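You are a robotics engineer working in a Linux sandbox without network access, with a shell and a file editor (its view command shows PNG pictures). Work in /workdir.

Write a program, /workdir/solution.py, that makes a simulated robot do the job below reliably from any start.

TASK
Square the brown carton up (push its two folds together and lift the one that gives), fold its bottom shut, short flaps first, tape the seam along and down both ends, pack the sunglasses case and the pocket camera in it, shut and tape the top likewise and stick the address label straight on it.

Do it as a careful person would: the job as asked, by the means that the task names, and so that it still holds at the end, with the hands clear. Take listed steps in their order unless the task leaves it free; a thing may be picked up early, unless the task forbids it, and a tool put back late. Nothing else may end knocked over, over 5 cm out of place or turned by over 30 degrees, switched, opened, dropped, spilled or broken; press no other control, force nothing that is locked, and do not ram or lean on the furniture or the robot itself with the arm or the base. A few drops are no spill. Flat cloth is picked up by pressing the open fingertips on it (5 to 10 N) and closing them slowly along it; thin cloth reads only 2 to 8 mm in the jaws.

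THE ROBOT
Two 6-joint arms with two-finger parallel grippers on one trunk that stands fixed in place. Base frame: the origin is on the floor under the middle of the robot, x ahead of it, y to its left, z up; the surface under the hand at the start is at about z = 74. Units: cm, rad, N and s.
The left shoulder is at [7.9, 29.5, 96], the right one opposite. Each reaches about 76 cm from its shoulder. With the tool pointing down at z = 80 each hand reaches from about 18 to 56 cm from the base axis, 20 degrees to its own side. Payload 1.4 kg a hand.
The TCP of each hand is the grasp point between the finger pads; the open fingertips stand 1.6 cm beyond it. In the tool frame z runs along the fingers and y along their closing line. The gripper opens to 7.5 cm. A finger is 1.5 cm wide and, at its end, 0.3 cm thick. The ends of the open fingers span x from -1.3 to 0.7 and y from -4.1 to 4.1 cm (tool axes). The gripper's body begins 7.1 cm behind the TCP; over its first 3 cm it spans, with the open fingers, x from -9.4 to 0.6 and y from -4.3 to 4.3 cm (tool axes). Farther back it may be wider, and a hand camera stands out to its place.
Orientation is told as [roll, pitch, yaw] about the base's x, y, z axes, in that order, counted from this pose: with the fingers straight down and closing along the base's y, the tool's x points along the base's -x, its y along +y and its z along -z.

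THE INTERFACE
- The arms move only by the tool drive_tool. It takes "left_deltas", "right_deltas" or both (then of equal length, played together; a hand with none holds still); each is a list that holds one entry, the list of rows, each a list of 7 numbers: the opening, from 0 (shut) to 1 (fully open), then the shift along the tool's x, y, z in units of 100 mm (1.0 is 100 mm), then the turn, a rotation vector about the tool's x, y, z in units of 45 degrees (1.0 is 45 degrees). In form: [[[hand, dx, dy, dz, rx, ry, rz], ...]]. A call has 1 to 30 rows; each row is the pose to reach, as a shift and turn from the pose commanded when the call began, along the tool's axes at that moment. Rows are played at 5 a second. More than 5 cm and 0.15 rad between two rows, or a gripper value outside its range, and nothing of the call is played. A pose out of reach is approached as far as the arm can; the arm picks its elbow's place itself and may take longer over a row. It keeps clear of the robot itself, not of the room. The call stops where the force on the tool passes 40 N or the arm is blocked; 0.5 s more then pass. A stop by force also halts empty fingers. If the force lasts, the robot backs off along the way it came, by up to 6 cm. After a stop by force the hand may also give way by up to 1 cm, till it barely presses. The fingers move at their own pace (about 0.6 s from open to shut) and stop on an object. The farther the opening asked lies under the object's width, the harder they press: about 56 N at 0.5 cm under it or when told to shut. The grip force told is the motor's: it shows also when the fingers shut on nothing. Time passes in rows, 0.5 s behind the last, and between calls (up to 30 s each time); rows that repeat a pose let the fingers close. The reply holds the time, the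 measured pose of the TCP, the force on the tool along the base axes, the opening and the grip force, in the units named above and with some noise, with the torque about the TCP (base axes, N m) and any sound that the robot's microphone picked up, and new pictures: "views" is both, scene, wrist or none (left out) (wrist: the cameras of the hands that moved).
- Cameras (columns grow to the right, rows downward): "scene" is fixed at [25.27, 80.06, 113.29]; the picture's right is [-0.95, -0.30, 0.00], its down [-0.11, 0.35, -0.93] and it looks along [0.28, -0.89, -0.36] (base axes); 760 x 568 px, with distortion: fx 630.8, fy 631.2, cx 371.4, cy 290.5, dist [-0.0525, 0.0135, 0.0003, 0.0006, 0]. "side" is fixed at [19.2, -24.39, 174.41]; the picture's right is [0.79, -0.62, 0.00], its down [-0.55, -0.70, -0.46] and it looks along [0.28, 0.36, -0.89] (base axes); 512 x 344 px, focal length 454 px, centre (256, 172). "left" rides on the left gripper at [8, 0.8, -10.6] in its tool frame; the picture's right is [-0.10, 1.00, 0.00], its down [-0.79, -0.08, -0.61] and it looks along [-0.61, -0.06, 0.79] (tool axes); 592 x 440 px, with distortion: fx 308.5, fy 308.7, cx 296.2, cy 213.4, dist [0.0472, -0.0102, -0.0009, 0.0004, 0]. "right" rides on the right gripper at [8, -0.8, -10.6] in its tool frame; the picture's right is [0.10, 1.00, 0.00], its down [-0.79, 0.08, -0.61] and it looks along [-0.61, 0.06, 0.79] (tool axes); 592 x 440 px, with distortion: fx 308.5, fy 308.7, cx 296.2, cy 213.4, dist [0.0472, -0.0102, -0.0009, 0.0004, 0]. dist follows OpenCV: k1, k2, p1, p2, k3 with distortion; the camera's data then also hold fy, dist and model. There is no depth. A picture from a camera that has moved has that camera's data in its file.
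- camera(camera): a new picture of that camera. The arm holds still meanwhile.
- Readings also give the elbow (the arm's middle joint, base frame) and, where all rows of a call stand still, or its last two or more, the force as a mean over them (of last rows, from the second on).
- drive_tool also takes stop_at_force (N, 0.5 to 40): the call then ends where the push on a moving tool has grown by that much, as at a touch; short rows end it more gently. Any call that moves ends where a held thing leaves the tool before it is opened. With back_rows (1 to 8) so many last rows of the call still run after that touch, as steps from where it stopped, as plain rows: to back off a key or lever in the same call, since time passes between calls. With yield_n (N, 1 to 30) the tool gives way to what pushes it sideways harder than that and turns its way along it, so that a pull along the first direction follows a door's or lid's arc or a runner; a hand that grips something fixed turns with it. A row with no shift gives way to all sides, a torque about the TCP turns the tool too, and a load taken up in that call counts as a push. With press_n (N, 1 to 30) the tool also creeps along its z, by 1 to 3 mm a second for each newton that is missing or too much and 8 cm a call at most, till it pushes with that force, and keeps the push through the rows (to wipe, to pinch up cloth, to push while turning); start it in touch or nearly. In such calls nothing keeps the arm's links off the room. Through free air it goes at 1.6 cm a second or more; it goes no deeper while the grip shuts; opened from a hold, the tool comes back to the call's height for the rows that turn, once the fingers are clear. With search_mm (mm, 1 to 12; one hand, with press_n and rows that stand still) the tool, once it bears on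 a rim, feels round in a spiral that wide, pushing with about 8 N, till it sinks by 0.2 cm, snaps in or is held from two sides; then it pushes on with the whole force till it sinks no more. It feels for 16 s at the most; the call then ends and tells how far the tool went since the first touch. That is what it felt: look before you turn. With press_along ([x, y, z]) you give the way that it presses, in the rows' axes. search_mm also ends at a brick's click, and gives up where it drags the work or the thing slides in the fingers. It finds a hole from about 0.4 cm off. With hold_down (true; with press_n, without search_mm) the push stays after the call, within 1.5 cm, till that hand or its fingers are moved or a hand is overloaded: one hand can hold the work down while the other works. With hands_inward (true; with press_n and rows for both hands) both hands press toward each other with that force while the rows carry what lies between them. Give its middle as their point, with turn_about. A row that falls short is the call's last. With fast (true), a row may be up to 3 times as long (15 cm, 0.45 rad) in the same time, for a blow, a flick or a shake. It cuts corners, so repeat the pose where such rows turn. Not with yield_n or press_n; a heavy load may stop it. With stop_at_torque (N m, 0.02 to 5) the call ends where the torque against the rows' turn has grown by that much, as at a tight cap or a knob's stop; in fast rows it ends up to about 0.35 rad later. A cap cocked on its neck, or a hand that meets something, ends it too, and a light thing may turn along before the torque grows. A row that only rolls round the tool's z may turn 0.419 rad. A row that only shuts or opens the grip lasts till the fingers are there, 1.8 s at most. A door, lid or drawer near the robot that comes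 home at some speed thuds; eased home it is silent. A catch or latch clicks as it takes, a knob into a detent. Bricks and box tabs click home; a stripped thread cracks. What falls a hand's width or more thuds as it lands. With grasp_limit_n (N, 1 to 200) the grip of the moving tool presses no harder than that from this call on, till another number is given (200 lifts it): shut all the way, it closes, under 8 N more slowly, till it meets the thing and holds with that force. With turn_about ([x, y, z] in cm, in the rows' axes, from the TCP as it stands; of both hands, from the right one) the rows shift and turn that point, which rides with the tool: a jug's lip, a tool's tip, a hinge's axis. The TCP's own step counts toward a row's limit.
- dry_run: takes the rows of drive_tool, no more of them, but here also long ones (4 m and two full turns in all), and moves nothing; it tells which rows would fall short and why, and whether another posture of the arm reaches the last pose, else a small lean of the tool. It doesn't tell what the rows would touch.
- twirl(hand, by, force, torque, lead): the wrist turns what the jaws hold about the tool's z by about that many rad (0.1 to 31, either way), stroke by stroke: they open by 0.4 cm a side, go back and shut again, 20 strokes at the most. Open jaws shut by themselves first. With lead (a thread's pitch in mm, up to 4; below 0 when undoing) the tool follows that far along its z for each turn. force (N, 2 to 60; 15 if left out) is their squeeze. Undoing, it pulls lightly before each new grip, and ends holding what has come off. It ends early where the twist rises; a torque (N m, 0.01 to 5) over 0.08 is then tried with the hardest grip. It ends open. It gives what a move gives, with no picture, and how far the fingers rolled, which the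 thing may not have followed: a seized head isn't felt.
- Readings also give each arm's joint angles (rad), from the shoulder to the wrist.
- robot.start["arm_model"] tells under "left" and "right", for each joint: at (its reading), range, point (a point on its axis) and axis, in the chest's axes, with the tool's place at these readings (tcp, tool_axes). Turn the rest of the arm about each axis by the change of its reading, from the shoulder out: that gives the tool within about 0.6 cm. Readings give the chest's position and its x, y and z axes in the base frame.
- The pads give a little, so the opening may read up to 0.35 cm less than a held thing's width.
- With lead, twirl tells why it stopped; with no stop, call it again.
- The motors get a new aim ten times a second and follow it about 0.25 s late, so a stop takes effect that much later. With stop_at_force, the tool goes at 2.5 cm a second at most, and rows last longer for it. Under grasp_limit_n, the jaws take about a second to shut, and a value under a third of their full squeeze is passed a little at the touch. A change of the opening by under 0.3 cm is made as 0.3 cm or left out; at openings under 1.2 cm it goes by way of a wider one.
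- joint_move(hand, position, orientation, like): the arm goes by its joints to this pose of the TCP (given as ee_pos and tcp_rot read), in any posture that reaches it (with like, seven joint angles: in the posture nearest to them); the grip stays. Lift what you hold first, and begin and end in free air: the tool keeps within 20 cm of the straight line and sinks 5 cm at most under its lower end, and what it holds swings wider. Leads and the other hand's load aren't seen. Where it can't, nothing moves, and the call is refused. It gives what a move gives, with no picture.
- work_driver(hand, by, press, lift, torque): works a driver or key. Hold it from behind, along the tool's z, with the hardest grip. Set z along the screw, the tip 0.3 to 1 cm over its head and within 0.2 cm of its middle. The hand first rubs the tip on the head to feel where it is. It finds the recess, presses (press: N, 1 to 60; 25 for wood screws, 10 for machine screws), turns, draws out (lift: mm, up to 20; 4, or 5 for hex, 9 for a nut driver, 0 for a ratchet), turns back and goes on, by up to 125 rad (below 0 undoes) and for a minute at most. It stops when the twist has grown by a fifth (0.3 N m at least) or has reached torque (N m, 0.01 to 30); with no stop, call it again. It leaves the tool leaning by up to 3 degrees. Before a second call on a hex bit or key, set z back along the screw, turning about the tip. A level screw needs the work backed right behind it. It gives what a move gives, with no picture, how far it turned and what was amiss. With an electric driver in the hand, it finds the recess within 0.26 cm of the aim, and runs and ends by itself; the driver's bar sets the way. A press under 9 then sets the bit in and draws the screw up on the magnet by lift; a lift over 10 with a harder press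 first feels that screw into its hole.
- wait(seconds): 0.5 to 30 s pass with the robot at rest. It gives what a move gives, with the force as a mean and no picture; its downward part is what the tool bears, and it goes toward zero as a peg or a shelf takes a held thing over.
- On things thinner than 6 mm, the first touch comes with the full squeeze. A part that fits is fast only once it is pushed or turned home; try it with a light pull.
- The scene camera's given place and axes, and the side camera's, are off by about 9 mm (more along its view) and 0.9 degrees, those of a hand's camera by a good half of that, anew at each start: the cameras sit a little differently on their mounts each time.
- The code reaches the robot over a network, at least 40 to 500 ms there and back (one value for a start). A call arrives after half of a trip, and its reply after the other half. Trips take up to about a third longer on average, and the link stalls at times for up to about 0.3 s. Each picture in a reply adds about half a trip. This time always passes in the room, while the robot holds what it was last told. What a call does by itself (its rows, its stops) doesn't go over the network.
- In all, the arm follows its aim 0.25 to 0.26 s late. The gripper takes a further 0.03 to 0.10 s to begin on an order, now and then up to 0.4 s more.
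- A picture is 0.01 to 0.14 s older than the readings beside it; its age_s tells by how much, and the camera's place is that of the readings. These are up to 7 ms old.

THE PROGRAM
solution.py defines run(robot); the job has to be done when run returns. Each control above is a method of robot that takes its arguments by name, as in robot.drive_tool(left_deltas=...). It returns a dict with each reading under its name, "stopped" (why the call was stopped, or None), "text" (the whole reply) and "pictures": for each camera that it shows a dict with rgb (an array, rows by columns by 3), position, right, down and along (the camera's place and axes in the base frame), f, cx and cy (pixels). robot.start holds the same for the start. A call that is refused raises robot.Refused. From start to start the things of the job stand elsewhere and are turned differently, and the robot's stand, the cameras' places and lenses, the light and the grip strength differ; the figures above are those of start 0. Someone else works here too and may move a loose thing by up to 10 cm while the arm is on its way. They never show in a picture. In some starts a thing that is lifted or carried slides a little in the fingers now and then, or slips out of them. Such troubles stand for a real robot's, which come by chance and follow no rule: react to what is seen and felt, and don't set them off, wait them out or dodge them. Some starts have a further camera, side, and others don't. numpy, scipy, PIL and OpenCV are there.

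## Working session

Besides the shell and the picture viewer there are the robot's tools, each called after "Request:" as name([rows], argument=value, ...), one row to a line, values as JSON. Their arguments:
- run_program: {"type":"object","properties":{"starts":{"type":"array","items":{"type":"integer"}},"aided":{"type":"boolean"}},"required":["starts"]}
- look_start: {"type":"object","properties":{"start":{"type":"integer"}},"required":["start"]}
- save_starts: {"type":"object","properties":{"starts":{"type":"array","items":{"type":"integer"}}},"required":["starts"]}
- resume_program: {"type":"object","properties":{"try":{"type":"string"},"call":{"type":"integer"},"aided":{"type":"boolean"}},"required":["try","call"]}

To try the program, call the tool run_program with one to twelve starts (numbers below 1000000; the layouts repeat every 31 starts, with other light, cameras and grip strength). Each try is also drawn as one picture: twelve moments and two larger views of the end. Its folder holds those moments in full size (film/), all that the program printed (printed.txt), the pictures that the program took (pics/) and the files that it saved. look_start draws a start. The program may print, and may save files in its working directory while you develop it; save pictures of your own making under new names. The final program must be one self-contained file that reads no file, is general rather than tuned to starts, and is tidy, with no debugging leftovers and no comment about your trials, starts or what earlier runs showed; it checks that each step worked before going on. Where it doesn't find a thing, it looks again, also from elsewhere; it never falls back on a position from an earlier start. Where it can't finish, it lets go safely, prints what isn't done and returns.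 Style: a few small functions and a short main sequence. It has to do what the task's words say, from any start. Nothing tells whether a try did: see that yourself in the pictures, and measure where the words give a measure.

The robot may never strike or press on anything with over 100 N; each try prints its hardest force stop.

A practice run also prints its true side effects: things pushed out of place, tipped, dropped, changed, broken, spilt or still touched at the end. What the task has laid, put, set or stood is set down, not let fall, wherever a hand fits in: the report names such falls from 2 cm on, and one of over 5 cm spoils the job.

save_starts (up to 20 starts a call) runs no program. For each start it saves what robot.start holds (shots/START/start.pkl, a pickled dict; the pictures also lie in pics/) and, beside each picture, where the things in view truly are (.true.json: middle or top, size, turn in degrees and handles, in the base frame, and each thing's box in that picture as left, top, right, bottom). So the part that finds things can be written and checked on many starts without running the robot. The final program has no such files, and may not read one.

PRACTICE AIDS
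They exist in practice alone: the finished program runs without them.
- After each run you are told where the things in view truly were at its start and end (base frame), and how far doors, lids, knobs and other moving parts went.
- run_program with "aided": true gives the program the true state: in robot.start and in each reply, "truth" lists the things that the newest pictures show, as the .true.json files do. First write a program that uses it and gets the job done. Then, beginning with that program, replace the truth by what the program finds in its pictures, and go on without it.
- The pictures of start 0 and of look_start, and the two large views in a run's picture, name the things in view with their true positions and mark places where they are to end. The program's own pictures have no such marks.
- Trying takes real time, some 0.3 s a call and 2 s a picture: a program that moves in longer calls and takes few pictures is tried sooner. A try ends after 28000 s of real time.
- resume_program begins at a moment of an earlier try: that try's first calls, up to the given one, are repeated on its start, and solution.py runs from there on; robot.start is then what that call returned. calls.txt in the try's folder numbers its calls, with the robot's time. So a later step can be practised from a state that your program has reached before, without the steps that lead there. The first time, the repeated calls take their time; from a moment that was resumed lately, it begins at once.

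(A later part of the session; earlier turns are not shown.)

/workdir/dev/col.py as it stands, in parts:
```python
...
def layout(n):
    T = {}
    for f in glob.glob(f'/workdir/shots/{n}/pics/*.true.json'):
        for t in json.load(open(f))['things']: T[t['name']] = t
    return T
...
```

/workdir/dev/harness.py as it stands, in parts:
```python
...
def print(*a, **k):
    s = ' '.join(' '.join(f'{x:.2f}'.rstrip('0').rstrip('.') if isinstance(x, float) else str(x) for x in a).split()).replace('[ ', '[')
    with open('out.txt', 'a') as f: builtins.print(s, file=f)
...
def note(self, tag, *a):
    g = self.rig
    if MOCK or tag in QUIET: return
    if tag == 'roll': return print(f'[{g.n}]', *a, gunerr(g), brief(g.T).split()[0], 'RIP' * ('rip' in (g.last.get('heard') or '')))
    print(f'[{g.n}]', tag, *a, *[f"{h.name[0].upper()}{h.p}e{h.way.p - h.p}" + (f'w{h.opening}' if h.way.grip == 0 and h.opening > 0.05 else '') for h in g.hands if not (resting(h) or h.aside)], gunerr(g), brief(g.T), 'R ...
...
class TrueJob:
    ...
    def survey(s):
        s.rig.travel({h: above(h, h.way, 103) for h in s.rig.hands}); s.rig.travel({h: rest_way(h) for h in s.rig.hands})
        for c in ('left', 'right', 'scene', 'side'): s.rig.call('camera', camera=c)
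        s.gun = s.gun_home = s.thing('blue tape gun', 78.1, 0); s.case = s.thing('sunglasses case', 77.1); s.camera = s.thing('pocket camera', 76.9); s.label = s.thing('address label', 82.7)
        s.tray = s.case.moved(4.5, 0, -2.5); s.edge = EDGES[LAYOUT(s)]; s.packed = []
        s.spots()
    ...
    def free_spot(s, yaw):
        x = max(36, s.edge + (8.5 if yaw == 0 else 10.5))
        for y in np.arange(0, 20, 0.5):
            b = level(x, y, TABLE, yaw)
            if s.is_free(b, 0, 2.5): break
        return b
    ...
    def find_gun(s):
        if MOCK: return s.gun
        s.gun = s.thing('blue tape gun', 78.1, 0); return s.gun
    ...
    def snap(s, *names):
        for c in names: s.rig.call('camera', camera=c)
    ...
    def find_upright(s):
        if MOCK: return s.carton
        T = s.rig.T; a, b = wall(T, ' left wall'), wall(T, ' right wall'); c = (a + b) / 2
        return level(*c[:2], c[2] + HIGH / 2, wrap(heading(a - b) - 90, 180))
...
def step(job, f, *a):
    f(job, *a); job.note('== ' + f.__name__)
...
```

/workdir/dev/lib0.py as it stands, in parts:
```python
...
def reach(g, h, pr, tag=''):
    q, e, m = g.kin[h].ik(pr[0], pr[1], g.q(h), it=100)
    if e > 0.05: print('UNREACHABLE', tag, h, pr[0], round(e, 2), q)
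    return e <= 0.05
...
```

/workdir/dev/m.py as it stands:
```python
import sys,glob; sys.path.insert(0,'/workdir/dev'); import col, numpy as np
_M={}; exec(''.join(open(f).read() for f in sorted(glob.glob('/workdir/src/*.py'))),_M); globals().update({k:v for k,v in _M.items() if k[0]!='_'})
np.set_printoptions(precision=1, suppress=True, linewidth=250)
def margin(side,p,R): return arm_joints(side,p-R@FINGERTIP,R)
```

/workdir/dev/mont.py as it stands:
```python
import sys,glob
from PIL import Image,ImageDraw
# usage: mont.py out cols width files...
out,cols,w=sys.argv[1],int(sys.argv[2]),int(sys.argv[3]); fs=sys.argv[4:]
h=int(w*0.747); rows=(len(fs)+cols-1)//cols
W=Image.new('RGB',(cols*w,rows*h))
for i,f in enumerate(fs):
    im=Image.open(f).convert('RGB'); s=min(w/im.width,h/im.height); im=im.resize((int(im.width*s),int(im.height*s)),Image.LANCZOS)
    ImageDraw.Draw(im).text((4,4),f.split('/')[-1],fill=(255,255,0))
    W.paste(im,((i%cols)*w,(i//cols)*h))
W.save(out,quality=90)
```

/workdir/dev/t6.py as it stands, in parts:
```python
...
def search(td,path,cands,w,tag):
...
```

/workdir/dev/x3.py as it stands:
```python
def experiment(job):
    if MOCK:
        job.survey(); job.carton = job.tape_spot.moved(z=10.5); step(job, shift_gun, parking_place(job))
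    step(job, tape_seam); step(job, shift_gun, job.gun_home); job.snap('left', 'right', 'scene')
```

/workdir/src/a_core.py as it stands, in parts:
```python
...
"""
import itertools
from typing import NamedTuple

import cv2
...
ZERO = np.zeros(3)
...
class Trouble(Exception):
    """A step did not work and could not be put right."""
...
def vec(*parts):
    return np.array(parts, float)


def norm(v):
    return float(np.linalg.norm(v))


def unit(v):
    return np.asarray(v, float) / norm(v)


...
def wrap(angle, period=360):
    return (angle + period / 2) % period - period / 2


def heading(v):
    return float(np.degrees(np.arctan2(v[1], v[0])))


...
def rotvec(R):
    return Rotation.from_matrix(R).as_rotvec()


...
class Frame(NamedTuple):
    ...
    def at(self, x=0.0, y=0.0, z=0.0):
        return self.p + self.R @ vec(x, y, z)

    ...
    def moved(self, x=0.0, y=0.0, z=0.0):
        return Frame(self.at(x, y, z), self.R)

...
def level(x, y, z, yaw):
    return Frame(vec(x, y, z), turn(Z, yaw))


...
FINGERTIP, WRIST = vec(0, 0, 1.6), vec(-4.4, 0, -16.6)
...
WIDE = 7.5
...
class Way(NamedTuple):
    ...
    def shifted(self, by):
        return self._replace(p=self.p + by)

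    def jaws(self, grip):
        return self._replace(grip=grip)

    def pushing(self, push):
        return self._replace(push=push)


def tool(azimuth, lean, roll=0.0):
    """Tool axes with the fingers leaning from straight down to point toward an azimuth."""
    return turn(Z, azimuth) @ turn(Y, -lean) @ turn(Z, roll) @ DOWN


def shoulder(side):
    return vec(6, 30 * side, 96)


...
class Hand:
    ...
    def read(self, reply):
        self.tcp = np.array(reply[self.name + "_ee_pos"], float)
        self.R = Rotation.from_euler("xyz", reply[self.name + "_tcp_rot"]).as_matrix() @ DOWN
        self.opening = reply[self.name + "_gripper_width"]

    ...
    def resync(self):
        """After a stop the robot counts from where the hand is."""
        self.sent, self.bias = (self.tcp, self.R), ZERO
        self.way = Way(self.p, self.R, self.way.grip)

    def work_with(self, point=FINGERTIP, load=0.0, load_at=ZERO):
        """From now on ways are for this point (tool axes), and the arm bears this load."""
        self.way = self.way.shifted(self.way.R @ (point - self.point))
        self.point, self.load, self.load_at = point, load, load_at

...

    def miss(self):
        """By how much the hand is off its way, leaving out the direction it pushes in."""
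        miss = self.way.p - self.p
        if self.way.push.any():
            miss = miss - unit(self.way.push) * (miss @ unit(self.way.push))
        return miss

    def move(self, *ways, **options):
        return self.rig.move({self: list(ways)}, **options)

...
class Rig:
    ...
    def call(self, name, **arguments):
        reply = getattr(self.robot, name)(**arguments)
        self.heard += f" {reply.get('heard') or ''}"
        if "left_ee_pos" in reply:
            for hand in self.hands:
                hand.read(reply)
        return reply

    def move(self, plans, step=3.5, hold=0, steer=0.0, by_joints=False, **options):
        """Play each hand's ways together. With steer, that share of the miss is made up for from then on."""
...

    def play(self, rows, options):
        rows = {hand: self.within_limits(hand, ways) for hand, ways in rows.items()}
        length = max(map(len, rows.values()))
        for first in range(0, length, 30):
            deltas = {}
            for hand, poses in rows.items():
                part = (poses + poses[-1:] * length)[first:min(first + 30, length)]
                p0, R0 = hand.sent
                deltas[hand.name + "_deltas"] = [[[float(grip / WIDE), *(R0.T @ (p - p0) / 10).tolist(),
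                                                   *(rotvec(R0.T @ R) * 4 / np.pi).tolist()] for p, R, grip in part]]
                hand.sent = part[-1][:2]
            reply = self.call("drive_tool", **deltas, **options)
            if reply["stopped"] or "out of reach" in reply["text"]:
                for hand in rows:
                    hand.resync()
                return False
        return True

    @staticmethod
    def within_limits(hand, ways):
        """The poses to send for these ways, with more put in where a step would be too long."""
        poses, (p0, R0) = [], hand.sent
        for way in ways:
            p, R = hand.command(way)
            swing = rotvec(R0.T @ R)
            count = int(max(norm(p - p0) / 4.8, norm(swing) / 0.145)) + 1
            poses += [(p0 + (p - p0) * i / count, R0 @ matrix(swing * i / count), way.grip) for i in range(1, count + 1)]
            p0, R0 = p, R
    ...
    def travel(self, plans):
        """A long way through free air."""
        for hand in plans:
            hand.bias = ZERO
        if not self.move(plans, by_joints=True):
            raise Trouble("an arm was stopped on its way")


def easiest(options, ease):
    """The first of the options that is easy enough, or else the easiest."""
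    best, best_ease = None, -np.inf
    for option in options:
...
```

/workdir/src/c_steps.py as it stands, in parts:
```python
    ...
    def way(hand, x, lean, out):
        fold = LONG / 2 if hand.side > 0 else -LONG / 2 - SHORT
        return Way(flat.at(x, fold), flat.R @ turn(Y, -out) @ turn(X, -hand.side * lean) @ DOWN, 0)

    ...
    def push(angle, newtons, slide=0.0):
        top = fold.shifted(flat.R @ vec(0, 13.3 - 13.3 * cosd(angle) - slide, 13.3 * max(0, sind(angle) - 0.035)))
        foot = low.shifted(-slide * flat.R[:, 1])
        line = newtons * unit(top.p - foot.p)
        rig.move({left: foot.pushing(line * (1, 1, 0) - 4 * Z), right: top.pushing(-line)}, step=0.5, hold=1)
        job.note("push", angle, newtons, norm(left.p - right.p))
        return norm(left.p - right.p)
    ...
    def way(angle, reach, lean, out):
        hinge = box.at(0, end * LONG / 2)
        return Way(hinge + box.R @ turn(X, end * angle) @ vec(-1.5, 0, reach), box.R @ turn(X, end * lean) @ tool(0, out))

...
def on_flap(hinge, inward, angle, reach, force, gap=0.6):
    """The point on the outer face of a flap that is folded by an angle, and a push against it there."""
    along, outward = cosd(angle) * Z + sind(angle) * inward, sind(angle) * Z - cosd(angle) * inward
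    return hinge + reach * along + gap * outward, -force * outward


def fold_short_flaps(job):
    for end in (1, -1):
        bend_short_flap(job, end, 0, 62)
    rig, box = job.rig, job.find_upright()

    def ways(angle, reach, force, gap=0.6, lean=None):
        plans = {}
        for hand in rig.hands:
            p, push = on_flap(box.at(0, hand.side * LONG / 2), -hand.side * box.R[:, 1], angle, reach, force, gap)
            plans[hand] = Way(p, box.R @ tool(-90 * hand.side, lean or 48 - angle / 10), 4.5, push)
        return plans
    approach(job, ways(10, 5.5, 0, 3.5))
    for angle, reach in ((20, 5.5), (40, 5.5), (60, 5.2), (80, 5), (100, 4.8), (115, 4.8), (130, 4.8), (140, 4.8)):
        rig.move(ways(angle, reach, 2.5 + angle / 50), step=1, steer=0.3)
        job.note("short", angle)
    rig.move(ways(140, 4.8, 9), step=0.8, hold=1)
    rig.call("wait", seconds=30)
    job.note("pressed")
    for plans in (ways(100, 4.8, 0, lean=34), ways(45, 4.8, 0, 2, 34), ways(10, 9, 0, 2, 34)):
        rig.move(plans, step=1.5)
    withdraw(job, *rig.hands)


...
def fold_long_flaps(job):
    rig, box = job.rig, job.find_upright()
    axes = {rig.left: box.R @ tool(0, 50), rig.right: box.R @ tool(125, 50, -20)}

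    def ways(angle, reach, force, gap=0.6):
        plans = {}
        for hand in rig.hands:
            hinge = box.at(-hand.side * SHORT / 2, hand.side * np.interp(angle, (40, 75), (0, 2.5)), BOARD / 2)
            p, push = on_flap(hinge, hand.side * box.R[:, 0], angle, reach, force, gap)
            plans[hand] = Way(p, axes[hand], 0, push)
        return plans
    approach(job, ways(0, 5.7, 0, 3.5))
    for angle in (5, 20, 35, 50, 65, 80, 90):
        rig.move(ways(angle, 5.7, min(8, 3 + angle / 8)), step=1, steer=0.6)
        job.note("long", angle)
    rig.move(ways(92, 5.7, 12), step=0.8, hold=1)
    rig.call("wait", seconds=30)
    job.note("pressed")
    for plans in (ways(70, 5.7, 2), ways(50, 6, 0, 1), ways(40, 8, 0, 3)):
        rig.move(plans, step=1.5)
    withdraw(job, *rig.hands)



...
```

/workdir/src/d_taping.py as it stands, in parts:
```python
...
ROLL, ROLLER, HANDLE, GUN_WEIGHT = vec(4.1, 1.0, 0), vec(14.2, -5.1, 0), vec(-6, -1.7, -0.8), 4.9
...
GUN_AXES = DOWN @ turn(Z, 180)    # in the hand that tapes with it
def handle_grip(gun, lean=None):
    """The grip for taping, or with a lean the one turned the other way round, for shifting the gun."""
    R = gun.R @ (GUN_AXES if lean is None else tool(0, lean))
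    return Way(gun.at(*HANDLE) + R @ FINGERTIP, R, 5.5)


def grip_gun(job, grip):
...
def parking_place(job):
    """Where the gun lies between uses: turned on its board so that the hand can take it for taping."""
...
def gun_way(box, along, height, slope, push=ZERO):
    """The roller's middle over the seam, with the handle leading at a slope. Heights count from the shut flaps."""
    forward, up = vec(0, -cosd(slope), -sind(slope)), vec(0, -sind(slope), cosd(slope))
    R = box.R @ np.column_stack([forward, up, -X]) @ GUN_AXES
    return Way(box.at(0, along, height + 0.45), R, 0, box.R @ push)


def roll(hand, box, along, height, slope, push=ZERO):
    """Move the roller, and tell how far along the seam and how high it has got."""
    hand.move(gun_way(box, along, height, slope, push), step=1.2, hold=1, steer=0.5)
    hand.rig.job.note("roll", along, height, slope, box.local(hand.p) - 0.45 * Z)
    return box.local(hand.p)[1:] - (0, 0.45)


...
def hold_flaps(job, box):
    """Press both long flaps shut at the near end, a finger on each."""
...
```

View /workdir/runs/051_start15/film.png

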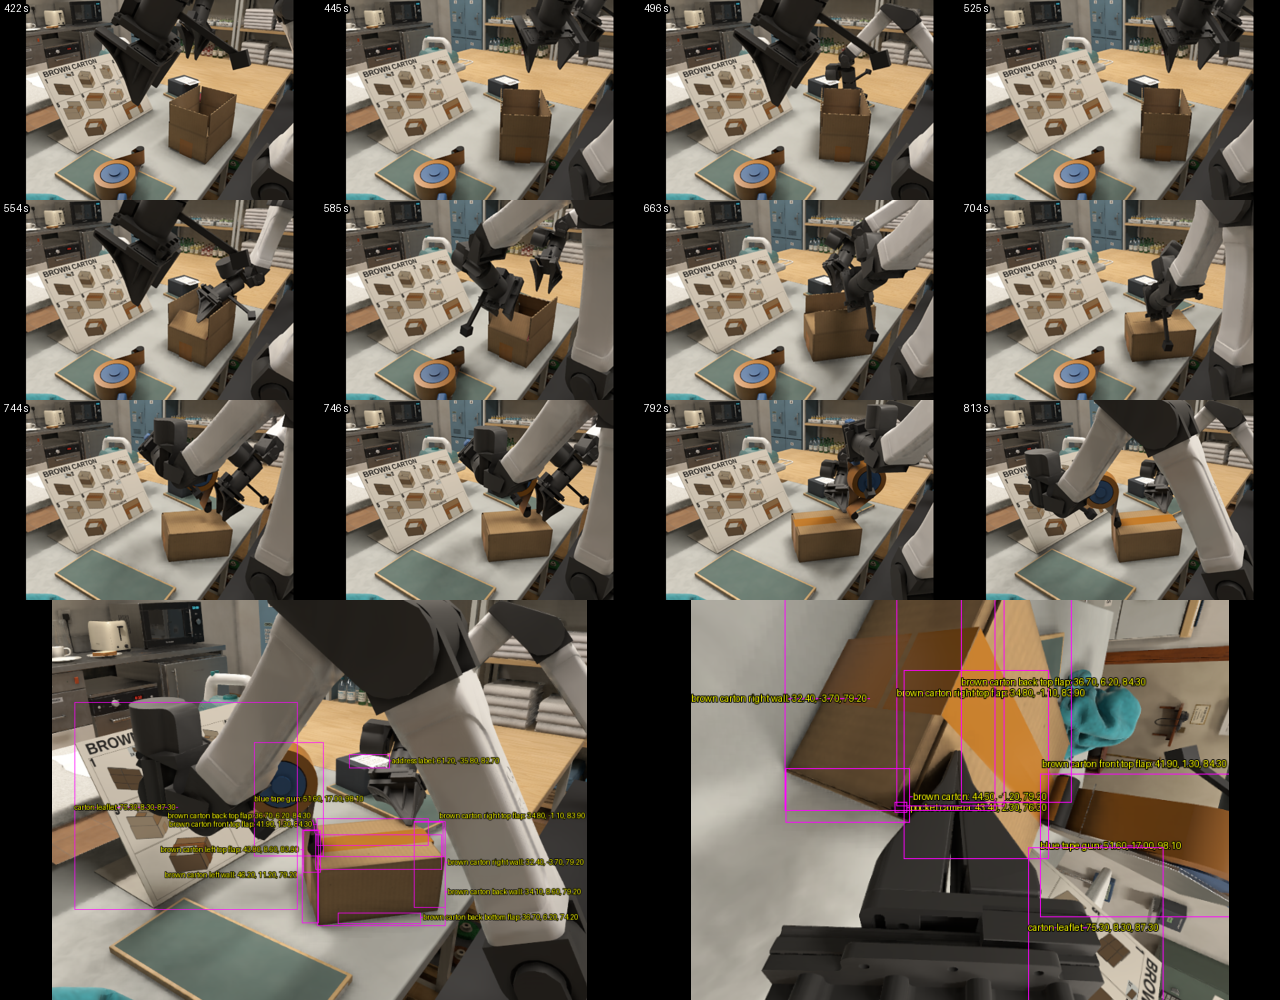

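```bash
cd /workdir && python3 - <<'EOF'
s=open('src/a_core.py').read()
a=s.index("    def play(self"); b=s.index("    @staticmethod\n    def within_limits")
s=s[:a]+'''    def play(self, rows, options):
        rows = {hand: self.within_limits(hand, ways) for hand, ways in rows.items()}
        length = max(map(len, rows.values()))
        for first in range(0, length, 30):
            parts = {hand: (poses + poses[-1:] * length)[first:min(first + 30, length)] for hand, poses in rows.items()}
            reply = self.call("drive_tool", **{hand.name + "_deltas": hand.deltas(part) for hand, part in parts.items()}, **options)
            fell_short = re.search(r"out of reach.*?row (\\d+)", reply["text"])
            for hand, part in parts.items():
                hand.sent = part[int(fell_short[1]) - 1 if fell_short else -1][:2]
                if reply["stopped"]:
                    hand.resync()
            if reply["stopped"] or fell_short:
                return False
        return True

'''+s[b:]
s=s.replace('''    def miss(self):''','''    def deltas(self, poses):
        p0, R0 = self.sent
        return [[[float(grip / WIDE), *(R0.T @ (p - p0) / 10).tolist(), *(rotvec(R0.T @ R) * 4 / np.pi).tolist()] for p, R, grip in poses]]

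    def lag(self):
        """How far the hand is behind its way in the direction it pushes in."""
        return float((self.way.p - self.p) @ unit(self.way.push))

    def miss(self):''')
s=s.replace('''        miss = self.way.p - self.p
        if self.way.push.any():
            miss = miss - unit(self.way.push) * (miss @ unit(self.way.push))
        return miss
''','''        return self.way.p - self.p - (self.lag() * unit(self.way.push) if self.way.push.any() else ZERO)
''')
s=s.replace("import itertools\n","import itertools\nimport re\n")
s=s.replace('''            raise Trouble("an arm was stopped on its way")
''','''            raise Trouble("an arm was stopped on its way")
        for hand in plans:
            if not hand.load and (norm(hand.miss()) > 1 or norm(rotvec(hand.R.T @ hand.way.R)) > 0.05):
                self.call("wait", seconds=1)
                hand.resync()
''')
open('src/a_core.py','w').write(s)

s=open('src/c_steps.py').read()
s=s.replace('''def fold_short_flaps(job):''','''def push_flaps(job, steps):
    """Fold two facing flaps in step, pushing harder on one that lags, and give the creases time to set."""
    rig = job.rig
    extra = dict.fromkeys(rig.hands, 0.0)
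    for plans in steps + steps[-1:] * 2:
        rig.move({hand: way.pushing(way.push + extra[hand] * unit(way.push)) for hand, way in plans.items()}, step=1, steer=0.4)
        extra = {hand: np.clip(extra[hand] + 2 * (hand.lag() - 0.3), -2, 6) for hand in rig.hands}
        job.note("flaps", *extra.values())
    rig.call("wait", seconds=30)
    job.note("pressed")


def fold_short_flaps(job):''')
a=s.index("    for angle, reach in ((20, 5.5)"); b=s.index("    for plans in (ways(100, 4.8, 0, lean=34)")
s=s[:a]+'''    push_flaps(job, [ways(angle, np.interp(angle, (40, 100), (5.5, 4.8)), 2.5 + angle / 50) for angle in (20, 40, 60, 80, 100, 115, 130)] + [ways(140, 4.8, 8)])
'''+s[b:]
a=s.index("    for angle in (5, 20, 35, 50, 65, 80, 90)"); b=s.index("    for plans in (ways(70, 5.7, 2)")
s=s[:a]+'''    push_flaps(job, [ways(angle, 5.7, min(8, 3 + angle / 8)) for angle in (5, 20, 32, 44, 56, 68, 80)] + [ways(92, 5.7, 11)])
'''+s[b:]
open('src/c_steps.py','w').write(s)
s=open('dev/mock').read()
s=s.replace("""                    if not H.way.push.any():
""","""                    N=A[h][np.linalg.norm(A[h][:,:3]-s.c[h][0],axis=1)<26]; s.low(h[0]+'.deck',M['clearance'](N,[M['DECK']]),0.5)
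                    if not H.way.push.any() and not s.pushed.get(h):
""").replace("; s.low(h[0]+'.deck',M['clearance'](N,[M['DECK']]),0.5)\n                        s.low(h[0]+'.leaflet'","\n                        s.low(h[0]+'.leaflet'").replace("s.calls=0;","s.calls=0; s.pushed={};").replace("            s.r[h+'_ee_pos']=list(H.way.p","            s.pushed[h]=H.way.push.any(); s.r[h+'_ee_pos']=list(H.way.p")
s=s.replace("B=B[np.linalg.norm(B[:,:3]-s.c[h][0],axis=1)>3+s.c[h][2]/3]","B=B[np.linalg.norm(B[:,:3]-s.c[h][0],axis=1)>(3+s.c[h][2]/3 if 'grasp_limit_n' not in kw else 9)]")
open('dev/mock','w').write(s)
s=open('dev/harness.py').read()
s=s.replace("x = max(36, s.edge + (8.5 if yaw == 0 else 10.5))","x = max(36, s.edge + 8.5) if yaw == 0 else max(38.5, s.edge + 10.5)")
open('dev/harness.py','w').write(s)
open('dev/x6.py','w').write('''def experiment(job):
    if MOCK:
        job.survey(); job.carton = job.spot.moved(z=10.5); step(job, shift_gun, parking_place(job))
    step(job, drag_to, job.tape_spot); step(job, fold_long_flaps)
    rig, hand = job.rig, job.rig.left
    box, gun = job.find_upright(), job.find_gun()
    grip = handle_grip(gun)
    grip_gun(job, grip)
    hand.move(grip.jaws(0).shifted(10 * Z), step=2)
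    hand.work_with(GUN_AXES.T @ (ROLLER - HANDLE), hand.load, hand.load_at)
    ready = gun_way(box, 14, 7, 35)
    rig.travel({hand: ready.shifted(box.R @ vec(-8, 0, 0))})
    hold_flaps(job, box)
    box = job.find_upright()
    hand.move(ready, gun_way(box, -1, 4, 45), hold=1, steer=0.8)
    hand.move(gun_way(box, -1, 2.5, 45), hold=1, steer=0.8)
    job.snap("right", "left")
    hand.move(gun_way(box.moved(2.8), -1, 2.5, 45), hold=1, steer=0.8)
    for along, off in ((-1, 2.8), (0.5, 2.8), (2, 2.4), (3.5, 2.0), (5, 1.6), (6.5, 1.2), (8, 0.8)):
        roll(hand, box.moved(off), along, 0.5, 45, -6 * Z); print('off', off)
    job.snap("right", "left", "scene")
''')
EOF
dev/mk x6.py 050 324 && dev/mock
```

```text
calls 60 seconds 98.6
grip_gun l.things 31 4:-0.2@714 14:-0.2@714 21:-0.2@714 0:-0.1@714 1:-0.1@714
hold_flaps r.deck 11 1:0.4@808 2:0.4@808 6:0.4@808 9:0.4@808 15:0.4@808
```

Request:
resume_program(try="050_start15", call=324, aided=true)

```text
start 15: the program ran to its end; ended at 761 s after 53 calls; force stops 0; side effects: parcel gun is still touched; parcel front top is still touched; picture: runs/052_start15/film.png
truly, at the start (base frame, cm): brown carton middle [42.8, 9.9, 74.2], turned -93.0 degrees; sunglasses case middle [49.8, -32.9, 77.1], turned -105.0 degrees; brown carton inside top [38.3, 10.2, 81.3], turned -93.0 degrees; pocket camera middle [41.8, -30.8, 76.9], turned -105.0 degrees; address label middle [61.2, -35.8, 82.7], turned -105.0 degrees; brown carton left bottom flap middle [34.7, 13.3, 74.8], turned to 0.0 degrees (shut 90.0, open 0.0); brown carton front bottom flap middle [34.1, 10.4, 74.2], turned to 0.0 degrees (shut 90.0, open 0.0); brown carton left wall middle [42.9, 12.9, 74.8], turned to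 2.0 degrees (shut 90.0, open 0.0); brown carton back bottom flap middle [33.5, -3.6, 75.1], turned to 0.0 degrees (shut 90.0, open 0.0); brown carton back wall middle [42.1, -4.0, 75.1], turned to 178.0 degrees (shut 90.0, open 0.0); brown carton right bottom flap middle [33.7, -6.6, 74.4], turned to -0.0 degrees (shut 90.0, open 0.0); brown carton left top flap middle [51.2, 12.5, 74.8], turned to 0.0 degrees (shut 90.0, open 0.0); brown carton right wall middle [41.9, -7.1, 74.4], turned to 2.0 degrees (shut 90.0, open 0.0); brown carton front top flap middle [51.4, 9.5, 74.2], turned to 0.0 degrees (shut 90.0, open 0.0); brown carton back top flap middle [50.7, -4.5, 75.1], turned to 0.0 degrees (shut 90.0, open 0.0); blue tape gun middle [45.5, 31.2, 78.1], turned 4.0 degrees
truly, at the end (base frame, cm): brown carton middle [43.7, -3.4, 79.2], turned -136.0 degrees; sunglasses case middle [37.0, 5.8, 76.6], turned 46.0 degrees; pocket camera middle [42.7, 0.2, 76.3], turned 42.0 degrees; address label middle [61.2, -35.8, 82.7], turned -105.0 degrees; brown carton right top flap middle [34.0, -2.7, 83.7], turned to 94.0 degrees (shut 90.0, open 0.0); brown carton right wall middle [31.4, -5.1, 79.2], turned to 90.1 degrees (shut 90.0, open 0.0); blue tape gun middle [49.0, 11.0, 99.0], turned -135.0 degrees; brown carton front top flap middle [41.2, -0.8, 84.3], turned to 90.6 degrees (shut 90.0, open 0.0); brown carton back top flap middle [36.3, 4.5, 84.3], turned to 90.6 degrees (shut 90.0, open 0.0); brown carton right bottom flap middle [34.0, -2.7, 74.5], turned to 89.7 degrees (shut 90.0, open 0.0); brown carton back wall middle [33.8, 7.1, 79.2], turned to 89.9 degrees (shut 90.0, open 0.0); brown carton front bottom flap middle [41.2, -0.8, 74.2], turned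 to 90.0 degrees (shut 90.0, open 0.0); brown carton back bottom flap middle [36.3, 4.5, 74.2], turned to 90.0 degrees (shut 90.0, open 0.0); brown carton left top flap middle [43.5, 6.4, 83.7], turned to 93.7 degrees (shut 90.0, open 0.0); brown carton left wall middle [46.1, 8.9, 79.2], turned to 90.1 degrees (shut 90.0, open 0.0); carton leaflet middle [75.3, 8.3, 87.3], turned -90.0 degrees
truly, parts that move: brown carton left bottom flap turns from 90 (shut) to 0 (open) degrees: 0 at the start, 0 to 89.9 on the way, 89.7 at the end; brown carton front bottom flap turns from 90 (shut) to 0 (open) degrees: 0 at the start, 0 to 90.2 on the way, 90 at the end; brown carton left wall turns from 90 (shut) to 0 (open) degrees: 2 at the start, 2 to 90.5 on the way, 90.1 at the end; brown carton back bottom flap turns from 90 (shut) to 0 (open) degrees: 0 at the start, 0 to 90.3 on the way, 90 at the end; brown carton back wall turns from 90 (shut) to 0 (open) degrees: 178 at the start, 89.5 to 178 on the way, 89.9 at the end; brown carton right bottom flap turns from 90 (shut) to 0 (open) degrees: -0 at the start, -0 to 89.9 on the way, 89.7 at the end; brown carton left top flap turns from 90 (shut) to 0 (open) degrees: 0 at the start, 0 to 138.2 on the way, 93.7 at the end; brown carton right wall turns from 90 (shut) to 0 (open) degrees: 2 at the start, 2 to 90.5 on the way, 90.1 at the end
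```

```bash
cd /workdir && dev/o 170; ls runs/052*/pics/*.png; cd runs/052*/pics && python3 ../../../dev/mont.py ../../../tmp/m.png 2 600 $(ls *.png | grep -v scene)
```

```text
/workdir/runs/052_start15
spots [36. 0. 74.] [38.5 0. 74. ]
[333] == drag_to C[43.7,-4.1,79.2]y-132t90 ftf=-1 ltf=84 rtf=88
[336] flaps -1.96 -1.61 L[33.7 5. 90.8]e[-0.5 0.6 -0.7] R[43.2 -4. 89.5]e[0.6 -0. 0.7] C[43.7,-4.1,79.2]y-133t90 btf=8 ftf=6 ltf=84 rtf=88
[337] flaps -2 -1.37 L[34.7 4. 90.5]e[-0.3 0.6 -0.5] R[42.9 -3.7 89.4]e[-0.3 0.7 0.5] C[43.7,-4.1,79.2]y-133t90 btf=20 ftf=10 ltf=84 rtf=88
[338] flaps -2 -0.79 L[35.6 3.3 89.9]e[-0.4 0.6 -0.4] R[42.3 -3. 89.3]e[-0.5 0.7 0.3] C[43.8,-4.1,79.2]y-133t90 btf=31 ftf=19 ltf=85 rtf=88
[339] flaps -2 -1.3 L[36.4 2.6 89.2]e[-0.3 0.7 -0.2] R[41.2 -2. 88.6]e[-0.3 0.3 0.4] C[43.8,-4.1,79.2]y-133t90 btf=42 ftf=39 ltf=86 rtf=88
[340] flaps -2 -0.46 L[37. 2.2 88.2]e[0.3 1.2 -0.1] R[40.9 -1.8 88.3]e[-1.3 0. -0.2] C[43.8,-4.1,79.2]y-133t90 btf=54 ftf=45 ltf=87 rtf=88
[341] flaps -2 1.3 L[37.5 2.8 86.4]e[0.9 0.7 0.7] R[39.9 -1.5 88.1]e[-1.3 -0.5 -1. ] C[42.8,-3.9,79.2]y-137t90 btf=73 ftf=47 ltf=89 rtf=88
[342] flaps -2 2.83 L[39.1 4.5 84.7]e[-0. -0.9 1.3] R[39.1 -1.7 87. ]e[-1.2 -0.4 -1. ] C[42.8,-3.9,79.2]y-137t90 btf=90 ftf=61 ltf=90 rtf=90
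[343] flaps -2 2.16 L[40.3 3.9 84.5]e[-1. -0.4 0.3] R[37.6 -2.6 84.8]e[0.2 0.7 0. ] C[42.8,-3.9,79.2]y-137t90 btf=90 ftf=90 ltf=90 rtf=90
[344] flaps -2 1.55 L[40.1 3.6 84.5]e[-0.8 -0.1 0.3] R[37.4 -2.6 84.8]e[0.3 0.7 -0. ] C[42.8,-3.9,79.2]y-137t90 btf=90 ftf=90 ltf=90 rtf=90
[345] flaps -2 0.97 L[39.7 3.4 84.5]e[-0.5 0.1 0.3] R[37.2 -2.5 84.8]e[0.5 0.6 -0. ] C[42.8,-3.9,79.2]y-137t90 btf=90 ftf=90 ltf=90 rtf=90
[346] pressed L[39.7 3.4 84.5]e[-0.5 0.1 0.3] R[37.3 -2.5 84.8]e[0.5 0.6 -0. ] C[42.8,-3.9,79.2]y-137t90 btf=90 ftf=90 ltf=90 rtf=90
[351] == fold_long_flaps C[42.8,-3.9,79.2]y-137t90 btf=53 ftf=53 ltf=87 rtf=88
[355] gun gripped L[34.9 38.7 75.7]e[0.1 0.1 0. ]w2.19 C[42.8,-3.9,79.2]y-137t90 btf=53 ftf=53 ltf=87 rtf=88
[362] flaps held L[42.8 16.7 92.2]e[-0.1 0.1 -0.5]w2.19 R[32.3 -3.9 84.5]e[0.6 0.4 0.4] g[-0.4 -0. 0.3] C[43.7,-3.4,79.2]y-136t90 btf=88 ftf=90 ltf=90 rtf=90
[368] -1 0.5 45 [0.1 -0.6 0.4] g[-0.5 -0.2 0.4] C[43.7,-3.4,79.2]y-136t90
off 2.8
[369] 0.5 0.5 45 [-0.1 -0. 0.3] g[-0.6 -0.3 0.4] C[43.7,-3.4,79.2]y-136t90
off 2.8
[370] 2 0.5 45 [-0.1 1.7 0.3] g[-0.5 -0.3 0.4] C[43.7,-3.4,79.2]y-136t90
off 2.4
[371] 3.5 0.5 45 [0. 3.3 0.3] g[-0.5 -0.3 0.5] C[43.7,-3.4,79.2]y-136t90
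off 2
[372] 5 0.5 45 [0.3 5.2 0.3] g[-0.5 -0.3 0.4] C[43.7,-3.4,79.2]y-136t90
off 1.6
[373] 6.5 0.5 45 [0.3 6.8 0.2] g[-0.5 -0.3 0.4] C[43.7,-3.4,79.2]y-136t90
off 1.2
[374] 8 0.5 45 [-0.1 7.9 0.3] g[-0.5 -0.3 0.4] C[43.7,-3.4,79.2]y-136t90 RIP
off 0.8
runs/052_start15/pics/430_right.png
runs/052_start15/pics/431_left.png
runs/052_start15/pics/440_right.png
runs/052_start15/pics/441_left.png
runs/052_start15/pics/442_scene.png
```

View /workdir/tmp/m.png

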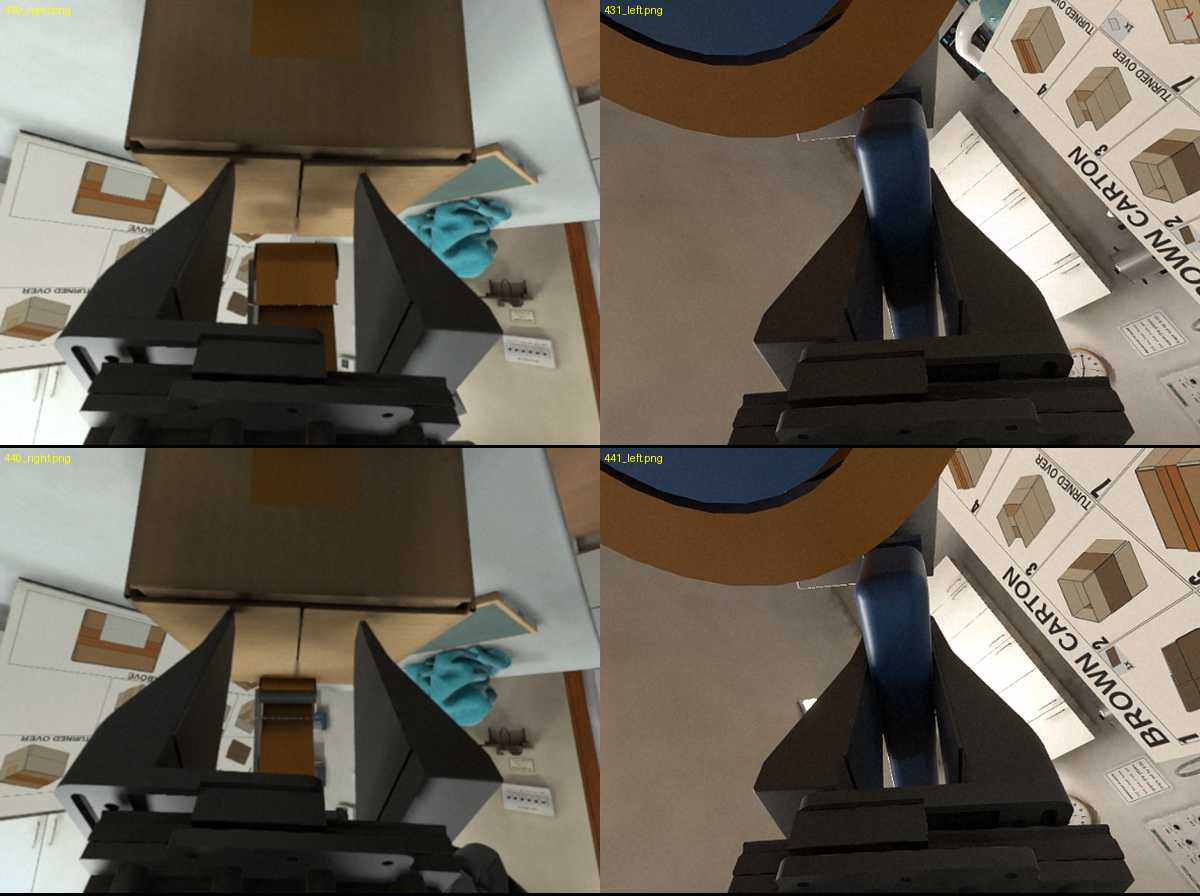

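```bash
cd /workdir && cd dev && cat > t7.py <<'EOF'
from m import *
box=level(38,0,84.5,-42)
ax={1:box.R@tool(0,50),-1:box.R@tool(125,50,-20)}
for off in (0,1,2.5):
  o=[]
  for angle in (44,56,68,80,92):
    A={}
    for s,h in ((1,'left'),(-1,'right')):
        p,_=on_flap(box.at(-s*7,s*off,.17),s*box.R[:,0],angle,5.7,0); A[s]=col.arm(h,p-ax[s]@FINGERTIP,ax[s],0)[0]
    o.append(round(col.gap(A[1],A[-1]),1))
  print(off,np.array(o))
for n in range(31):
    T=col.layout(n); l=T['address label']; c=T['sunglasses case']; d=np.array(l['centre'])-shoulder(-1); o=np.array(c['centre'])-l['centre']
    print(n,l['centre'][:2],f"r{norm(d[:2]):.0f} az{heading(d):.0f} over{wrap(heading(o)-heading(d)):.0f}",end=' | ')
print(T['address label'])
EOF
python3 t7.py; cd ..; python3 - <<'EOF'
import cv2
ims=[]
for n,c,b in ((0,'scene',(330,210,460,330)),):
    im=cv2.imread(f'shots/{n}/pics/000_{c}.png'); ims.append(cv2.resize(im[b[1]:b[3],b[0]:b[2]],(600,554),interpolation=cv2.INTER_CUBIC))
im=cv2.imread('runs/052_start15/pics/430_right.png'); ims.append(cv2.resize(im[120:268,20:180][::-1,::-1],(600,554),interpolation=cv2.INTER_CUBIC))
cv2.imwrite('tmp/m.png',cv2.hconcat(ims))
EOF
```

```text
0 [5.2 3.5 2.2 1.3 0.9]
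1 [5.5 3.8 2.5 1.6 1.2]
2.5 [6.  4.4 3.2 2.4 2.1]
0 [52.5, -15.5] r49 az17 over-11 | 1 [49.2, -26.7] r43 az4 over168 | 2 [53.1, -31.9] r47 az-2 over175 | 3 [55.3, -21.7] r50 az10 over166 | 4 [59.7, -11.9] r57 az19 over159 | 5 [37.6, -21.4] r33 az15 over1 | 6 [50.9, -28.9] r45 az1 over-177 | 7 [62.2, -27.7] r56 az2 over174 | 8 [61.7, -11.8] r59 az18 over164 | 9 [46.4, -25.2] r41 az7 over-15 | 10 [57.1, -26.9] r51 az3 over87 | 11 [55.1, -31.1] r49 az-1 over88 | 12 [55.3, -23.3] r50 az8 over145 | 13 [55.2, -12.6] r52 az19 over-148 | 14 [62.1, -18.6] r57 az11 over166 | 15 [61.2, -35.8] r56 az-6 over172 | 16 [38.5, -25.3] r33 az8 over-110 | 17 [46.9, -17.8] r43 az17 over-134 | 18 [43.9, -22.4] r39 az11 over-93 | 19 [43.9, -35.5] r38 az-8 over107 | 20 [59.4, -28.2] r53 az2 over179 | 21 [66.3, -21.5] r61 az8 over158 | 22 [31.0, -27.6] r25 az5 over18 | 23 [45.1, -19.8] r40 az15 over-0 | 24 [38.9, -27.5] r33 az4 over22 | 25 [40.6, -28.5] r35 az2 over-1 | 26 [45.0, -30.6] r39 az-1 over119 | 27 [49.8, -22.4] r44 az10 over153 | 28 [49.4, -20.5] r44 az12 over165 | 29 [48.8, -20.5] r44 az13 over-178 | 30 [67.1, -28.0] r61 az2 over-180 | {'name': 'address label', 'centre': [67.1, -28.0, 82.7], 'size': [7.6, 11.4, 0.0], 'yaw': -88.0, 'tilt': 0, 'foot_top_z': [82.6, 82.8]}
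```

View /workdir/tmp/m.png

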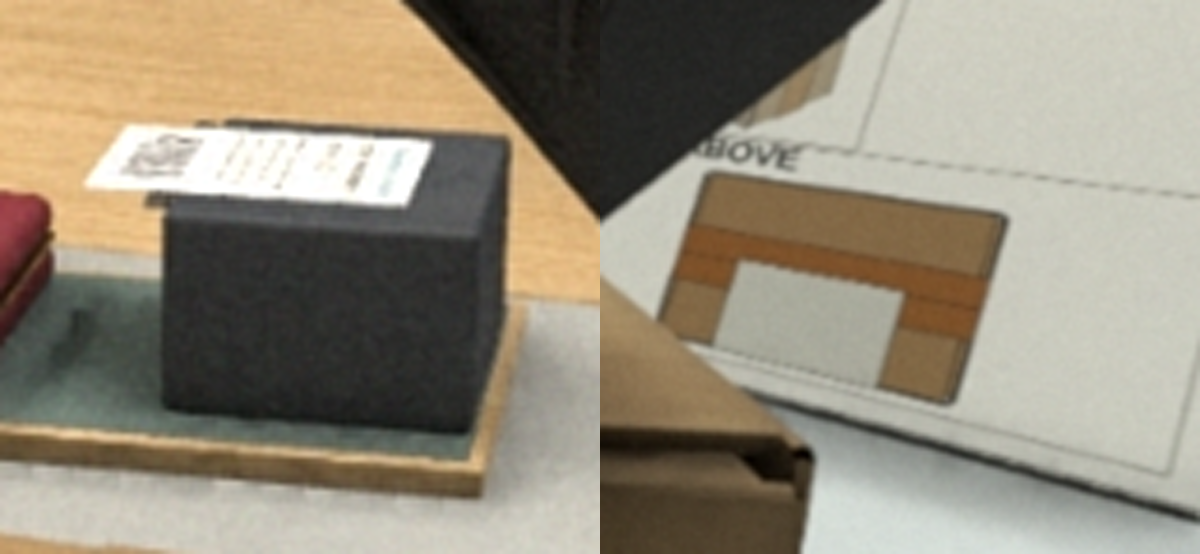

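```bash
cd /workdir && sed -i 's/np.interp(angle, (40, 75), (0, 2.5))/np.interp(angle, (68, 92), (0, 1.5))/' src/c_steps.py && cat > dev/x3.py <<'EOF'
QUIET = ('roll',)
def experiment(job):
    if MOCK:
        job.survey(); job.carton = job.tape_spot.moved(z=10.5); step(job, shift_gun, parking_place(job))
    step(job, tape_seam); job.snap('left', 'right', 'scene'); step(job, shift_gun, job.gun_home)
EOF
dev/mk x3.py 052 351 && dev/mock
```

```text
calls 98 seconds 169.2
grip_gun l.things 31 4:-0.2@714 14:-0.2@714 21:-0.2@714 0:-0.1@714 1:-0.1@714
tape_seam arms 30 0:0.4@839 3:0.4@839 14:0.4@839 17:0.4@839 19:0.4@839
hold_flaps r.deck 11 1:0.4@808 2:0.4@808 6:0.4@808 9:0.4@808 15:0.4@808
```

Request:
resume_program(try="052_start15", call=351, aided=true)

```text
start 15: the program ran to its end; ended at 716 s after 1 calls; force stops 0; side effects: none; picture: runs/053_start15/film.png
truly, at the start (base frame, cm): brown carton middle [42.8, 9.9, 74.2], turned -93.0 degrees; sunglasses case middle [49.8, -32.9, 77.1], turned -105.0 degrees; brown carton inside top [38.3, 10.2, 81.3], turned -93.0 degrees; pocket camera middle [41.8, -30.8, 76.9], turned -105.0 degrees; address label middle [61.2, -35.8, 82.7], turned -105.0 degrees; brown carton left bottom flap middle [34.7, 13.3, 74.8], turned to 0.0 degrees (shut 90.0, open 0.0); brown carton front bottom flap middle [34.1, 10.4, 74.2], turned to 0.0 degrees (shut 90.0, open 0.0); brown carton left wall middle [42.9, 12.9, 74.8], turned to 2.0 degrees (shut 90.0, open 0.0); brown carton back bottom flap middle [33.5, -3.6, 75.1], turned to 0.0 degrees (shut 90.0, open 0.0); brown carton back wall middle [42.1, -4.0, 75.1], turned to 178.0 degrees (shut 90.0, open 0.0); brown carton right bottom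 flap middle [33.7, -6.6, 74.4], turned to -0.0 degrees (shut 90.0, open 0.0); brown carton left top flap middle [51.2, 12.5, 74.8], turned to 0.0 degrees (shut 90.0, open 0.0); brown carton right wall middle [41.9, -7.1, 74.4], turned to 2.0 degrees (shut 90.0, open 0.0); brown carton front top flap middle [51.4, 9.5, 74.2], turned to 0.0 degrees (shut 90.0, open 0.0); brown carton back top flap middle [50.7, -4.5, 75.1], turned to 0.0 degrees (shut 90.0, open 0.0); blue tape gun middle [45.5, 31.2, 78.1], turned 4.0 degrees
truly, at the end (base frame, cm): brown carton middle [42.8, -3.9, 79.2], turned -137.0 degrees; sunglasses case middle [36.2, 5.3, 76.6], turned 45.0 degrees; pocket camera middle [41.8, -0.4, 76.3], turned 42.0 degrees; address label middle [61.2, -35.8, 82.7], turned -105.0 degrees; brown carton back top flap middle [35.0, 4.5, 86.4], turned to 53.1 degrees (shut 90.0, open 0.0); brown carton right top flap middle [33.1, -3.2, 84.0], turned to 88.2 degrees (shut 90.0, open 0.0); brown carton right wall middle [30.5, -5.6, 79.2], turned to 90.2 degrees (shut 90.0, open 0.0); brown carton front top flap middle [40.9, -1.8, 86.4], turned to 53.1 degrees (shut 90.0, open 0.0); brown carton back wall middle [33.1, 6.6, 79.2], turned to 89.8 degrees (shut 90.0, open 0.0); brown carton left top flap middle [42.8, 5.9, 84.1], turned to 87.2 degrees (shut 90.0, open 0.0); brown carton right bottom flap middle [33.1, -3.2, 74.5], turned to 89.7 degrees (shut 90.0, open 0.0); brown carton left wall middle [45.4, 8.3, 79.2], turned to 90.2 degrees (shut 90.0, open 0.0); brown carton back bottom flap middle [35.5, 4.0, 74.2], turned to 90.0 degrees (shut 90.0, open 0.0); blue tape gun middle [40.0, 35.1, 78.1], turned -53.0 degrees; brown carton left bottom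 flap middle [42.8, 5.9, 74.5], turned to 89.7 degrees (shut 90.0, open 0.0); brown carton front bottom flap middle [40.4, -1.3, 74.2], turned to 90.0 degrees (shut 90.0, open 0.0)
truly, parts that move: brown carton left bottom flap turns from 90 (shut) to 0 (open) degrees: 0 at the start, 0 to 89.7 on the way, 89.7 at the end; brown carton front bottom flap turns from 90 (shut) to 0 (open) degrees: 0 at the start, 0 to 90 on the way, 90 at the end; brown carton left wall turns from 90 (shut) to 0 (open) degrees: 2 at the start, 2 to 90.5 on the way, 90.2 at the end; brown carton back bottom flap turns from 90 (shut) to 0 (open) degrees: 0 at the start, 0 to 90 on the way, 90 at the end; brown carton back wall turns from 90 (shut) to 0 (open) degrees: 178 at the start, 89.5 to 178 on the way, 89.8 at the end; brown carton right bottom flap turns from 90 (shut) to 0 (open) degrees: -0 at the start, -0 to 89.7 on the way, 89.7 at the end; brown carton left top flap turns from 90 (shut) to 0 (open) degrees: 0 at the start, 0 to 90.2 on the way, 87.2 at the end; brown carton right wall turns from 90 (shut) to 0 (open) degrees: 2 at the start, 2 to 90.5 on the way, 90.2 at the end
```

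```bash
cd /workdir && dev/o 170; cd runs/053*/pics && ls *.png && python3 ../../../dev/mont.py ../../../tmp/m.png 3 480 $(ls *.png | tail -5)
```

```text
/workdir/runs/053_start15
spots [36. 0. 74.] [38.5 0. 74. ]
[352] STOP None ['left hand out of reach, approached as far as the arm can: row 2 (row 2: joint 4 at its end (1 is at the shoulder); short by 2.8 cm and 0.07 rad)', 'righ
step(job, tape_seam); job.snap('left', 'right', 'scene'); step(job, shift_gun, job.gun_home) ~~~~^^^^^^^^^^^^^^^^ File "solution.py", line 1037, in step f(job, *a); job.nbash: cd: runs/053*/pics: No such file or directory
```

View /workdir/tmp/m.png

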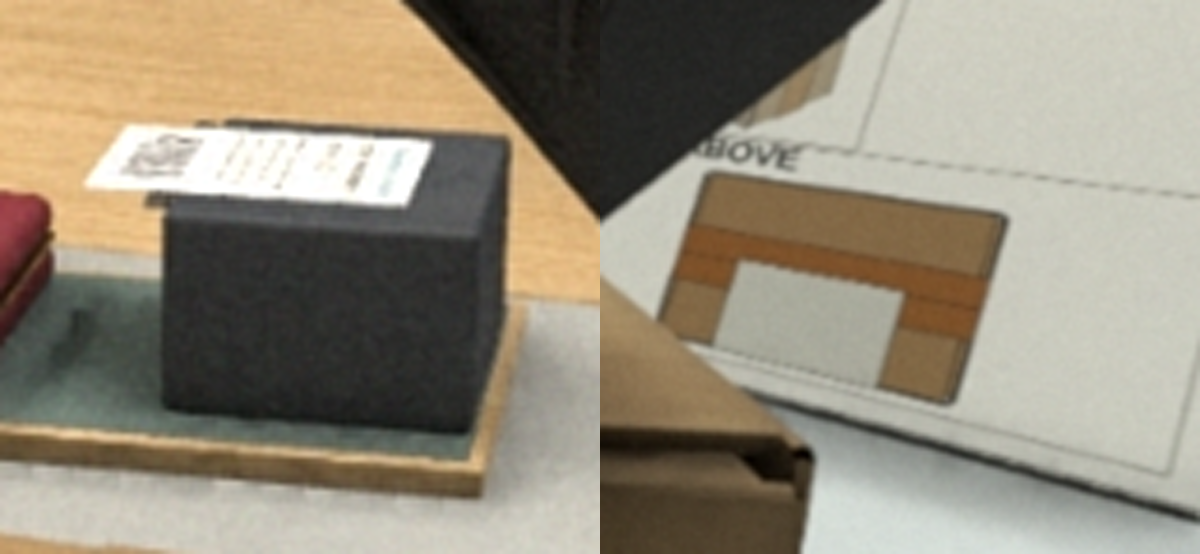

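```bash
cd /workdir && python3 - <<'EOF'
s=open('src/a_core.py').read()
a=s.index("            reply = self.call(\"drive_tool\""); b=s.index("            if reply[\"stopped\"] or fell_short:")
s=s[:a]+'''            reply = self.call("drive_tool", **{hand.name + "_deltas": hand.send(part) for hand, part in parts.items()}, **options)
            fell_short = re.search(r"out of reach.*?row (\\d+)", reply["text"])
            for hand, part in parts.items():
                if reply["stopped"]:
                    hand.resync()
                elif fell_short:
                    hand.sent = part[int(fell_short[1]) - 1][:2]
'''+s[b:]
s=s.replace('''    def deltas(self, poses):
        p0, R0 = self.sent
''','''    def send(self, poses):
        """The poses as rows, which count from the pose that was sent last."""
        (p0, R0), self.sent = self.sent, poses[-1][:2]
''')
open('src/a_core.py','w').write(s)
EOF
sed -i 's/^def experiment(job):/def experiment(job):\n    for h in job.rig.hands: h.sent = h.sent if MOCK else h.command(h.way)/' dev/x3.py; dev/mk x3.py 052 351 && dev/mock 15 && sed -i '/h.sent = h.sent/d' dev/x3.py
```

```text
calls 98 seconds 168.2
grip_gun l.things 1 15:-0.1@716
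hold_flaps r.deck 1 15:0.4@810
tape_seam arms 1 15:0.6@841
```

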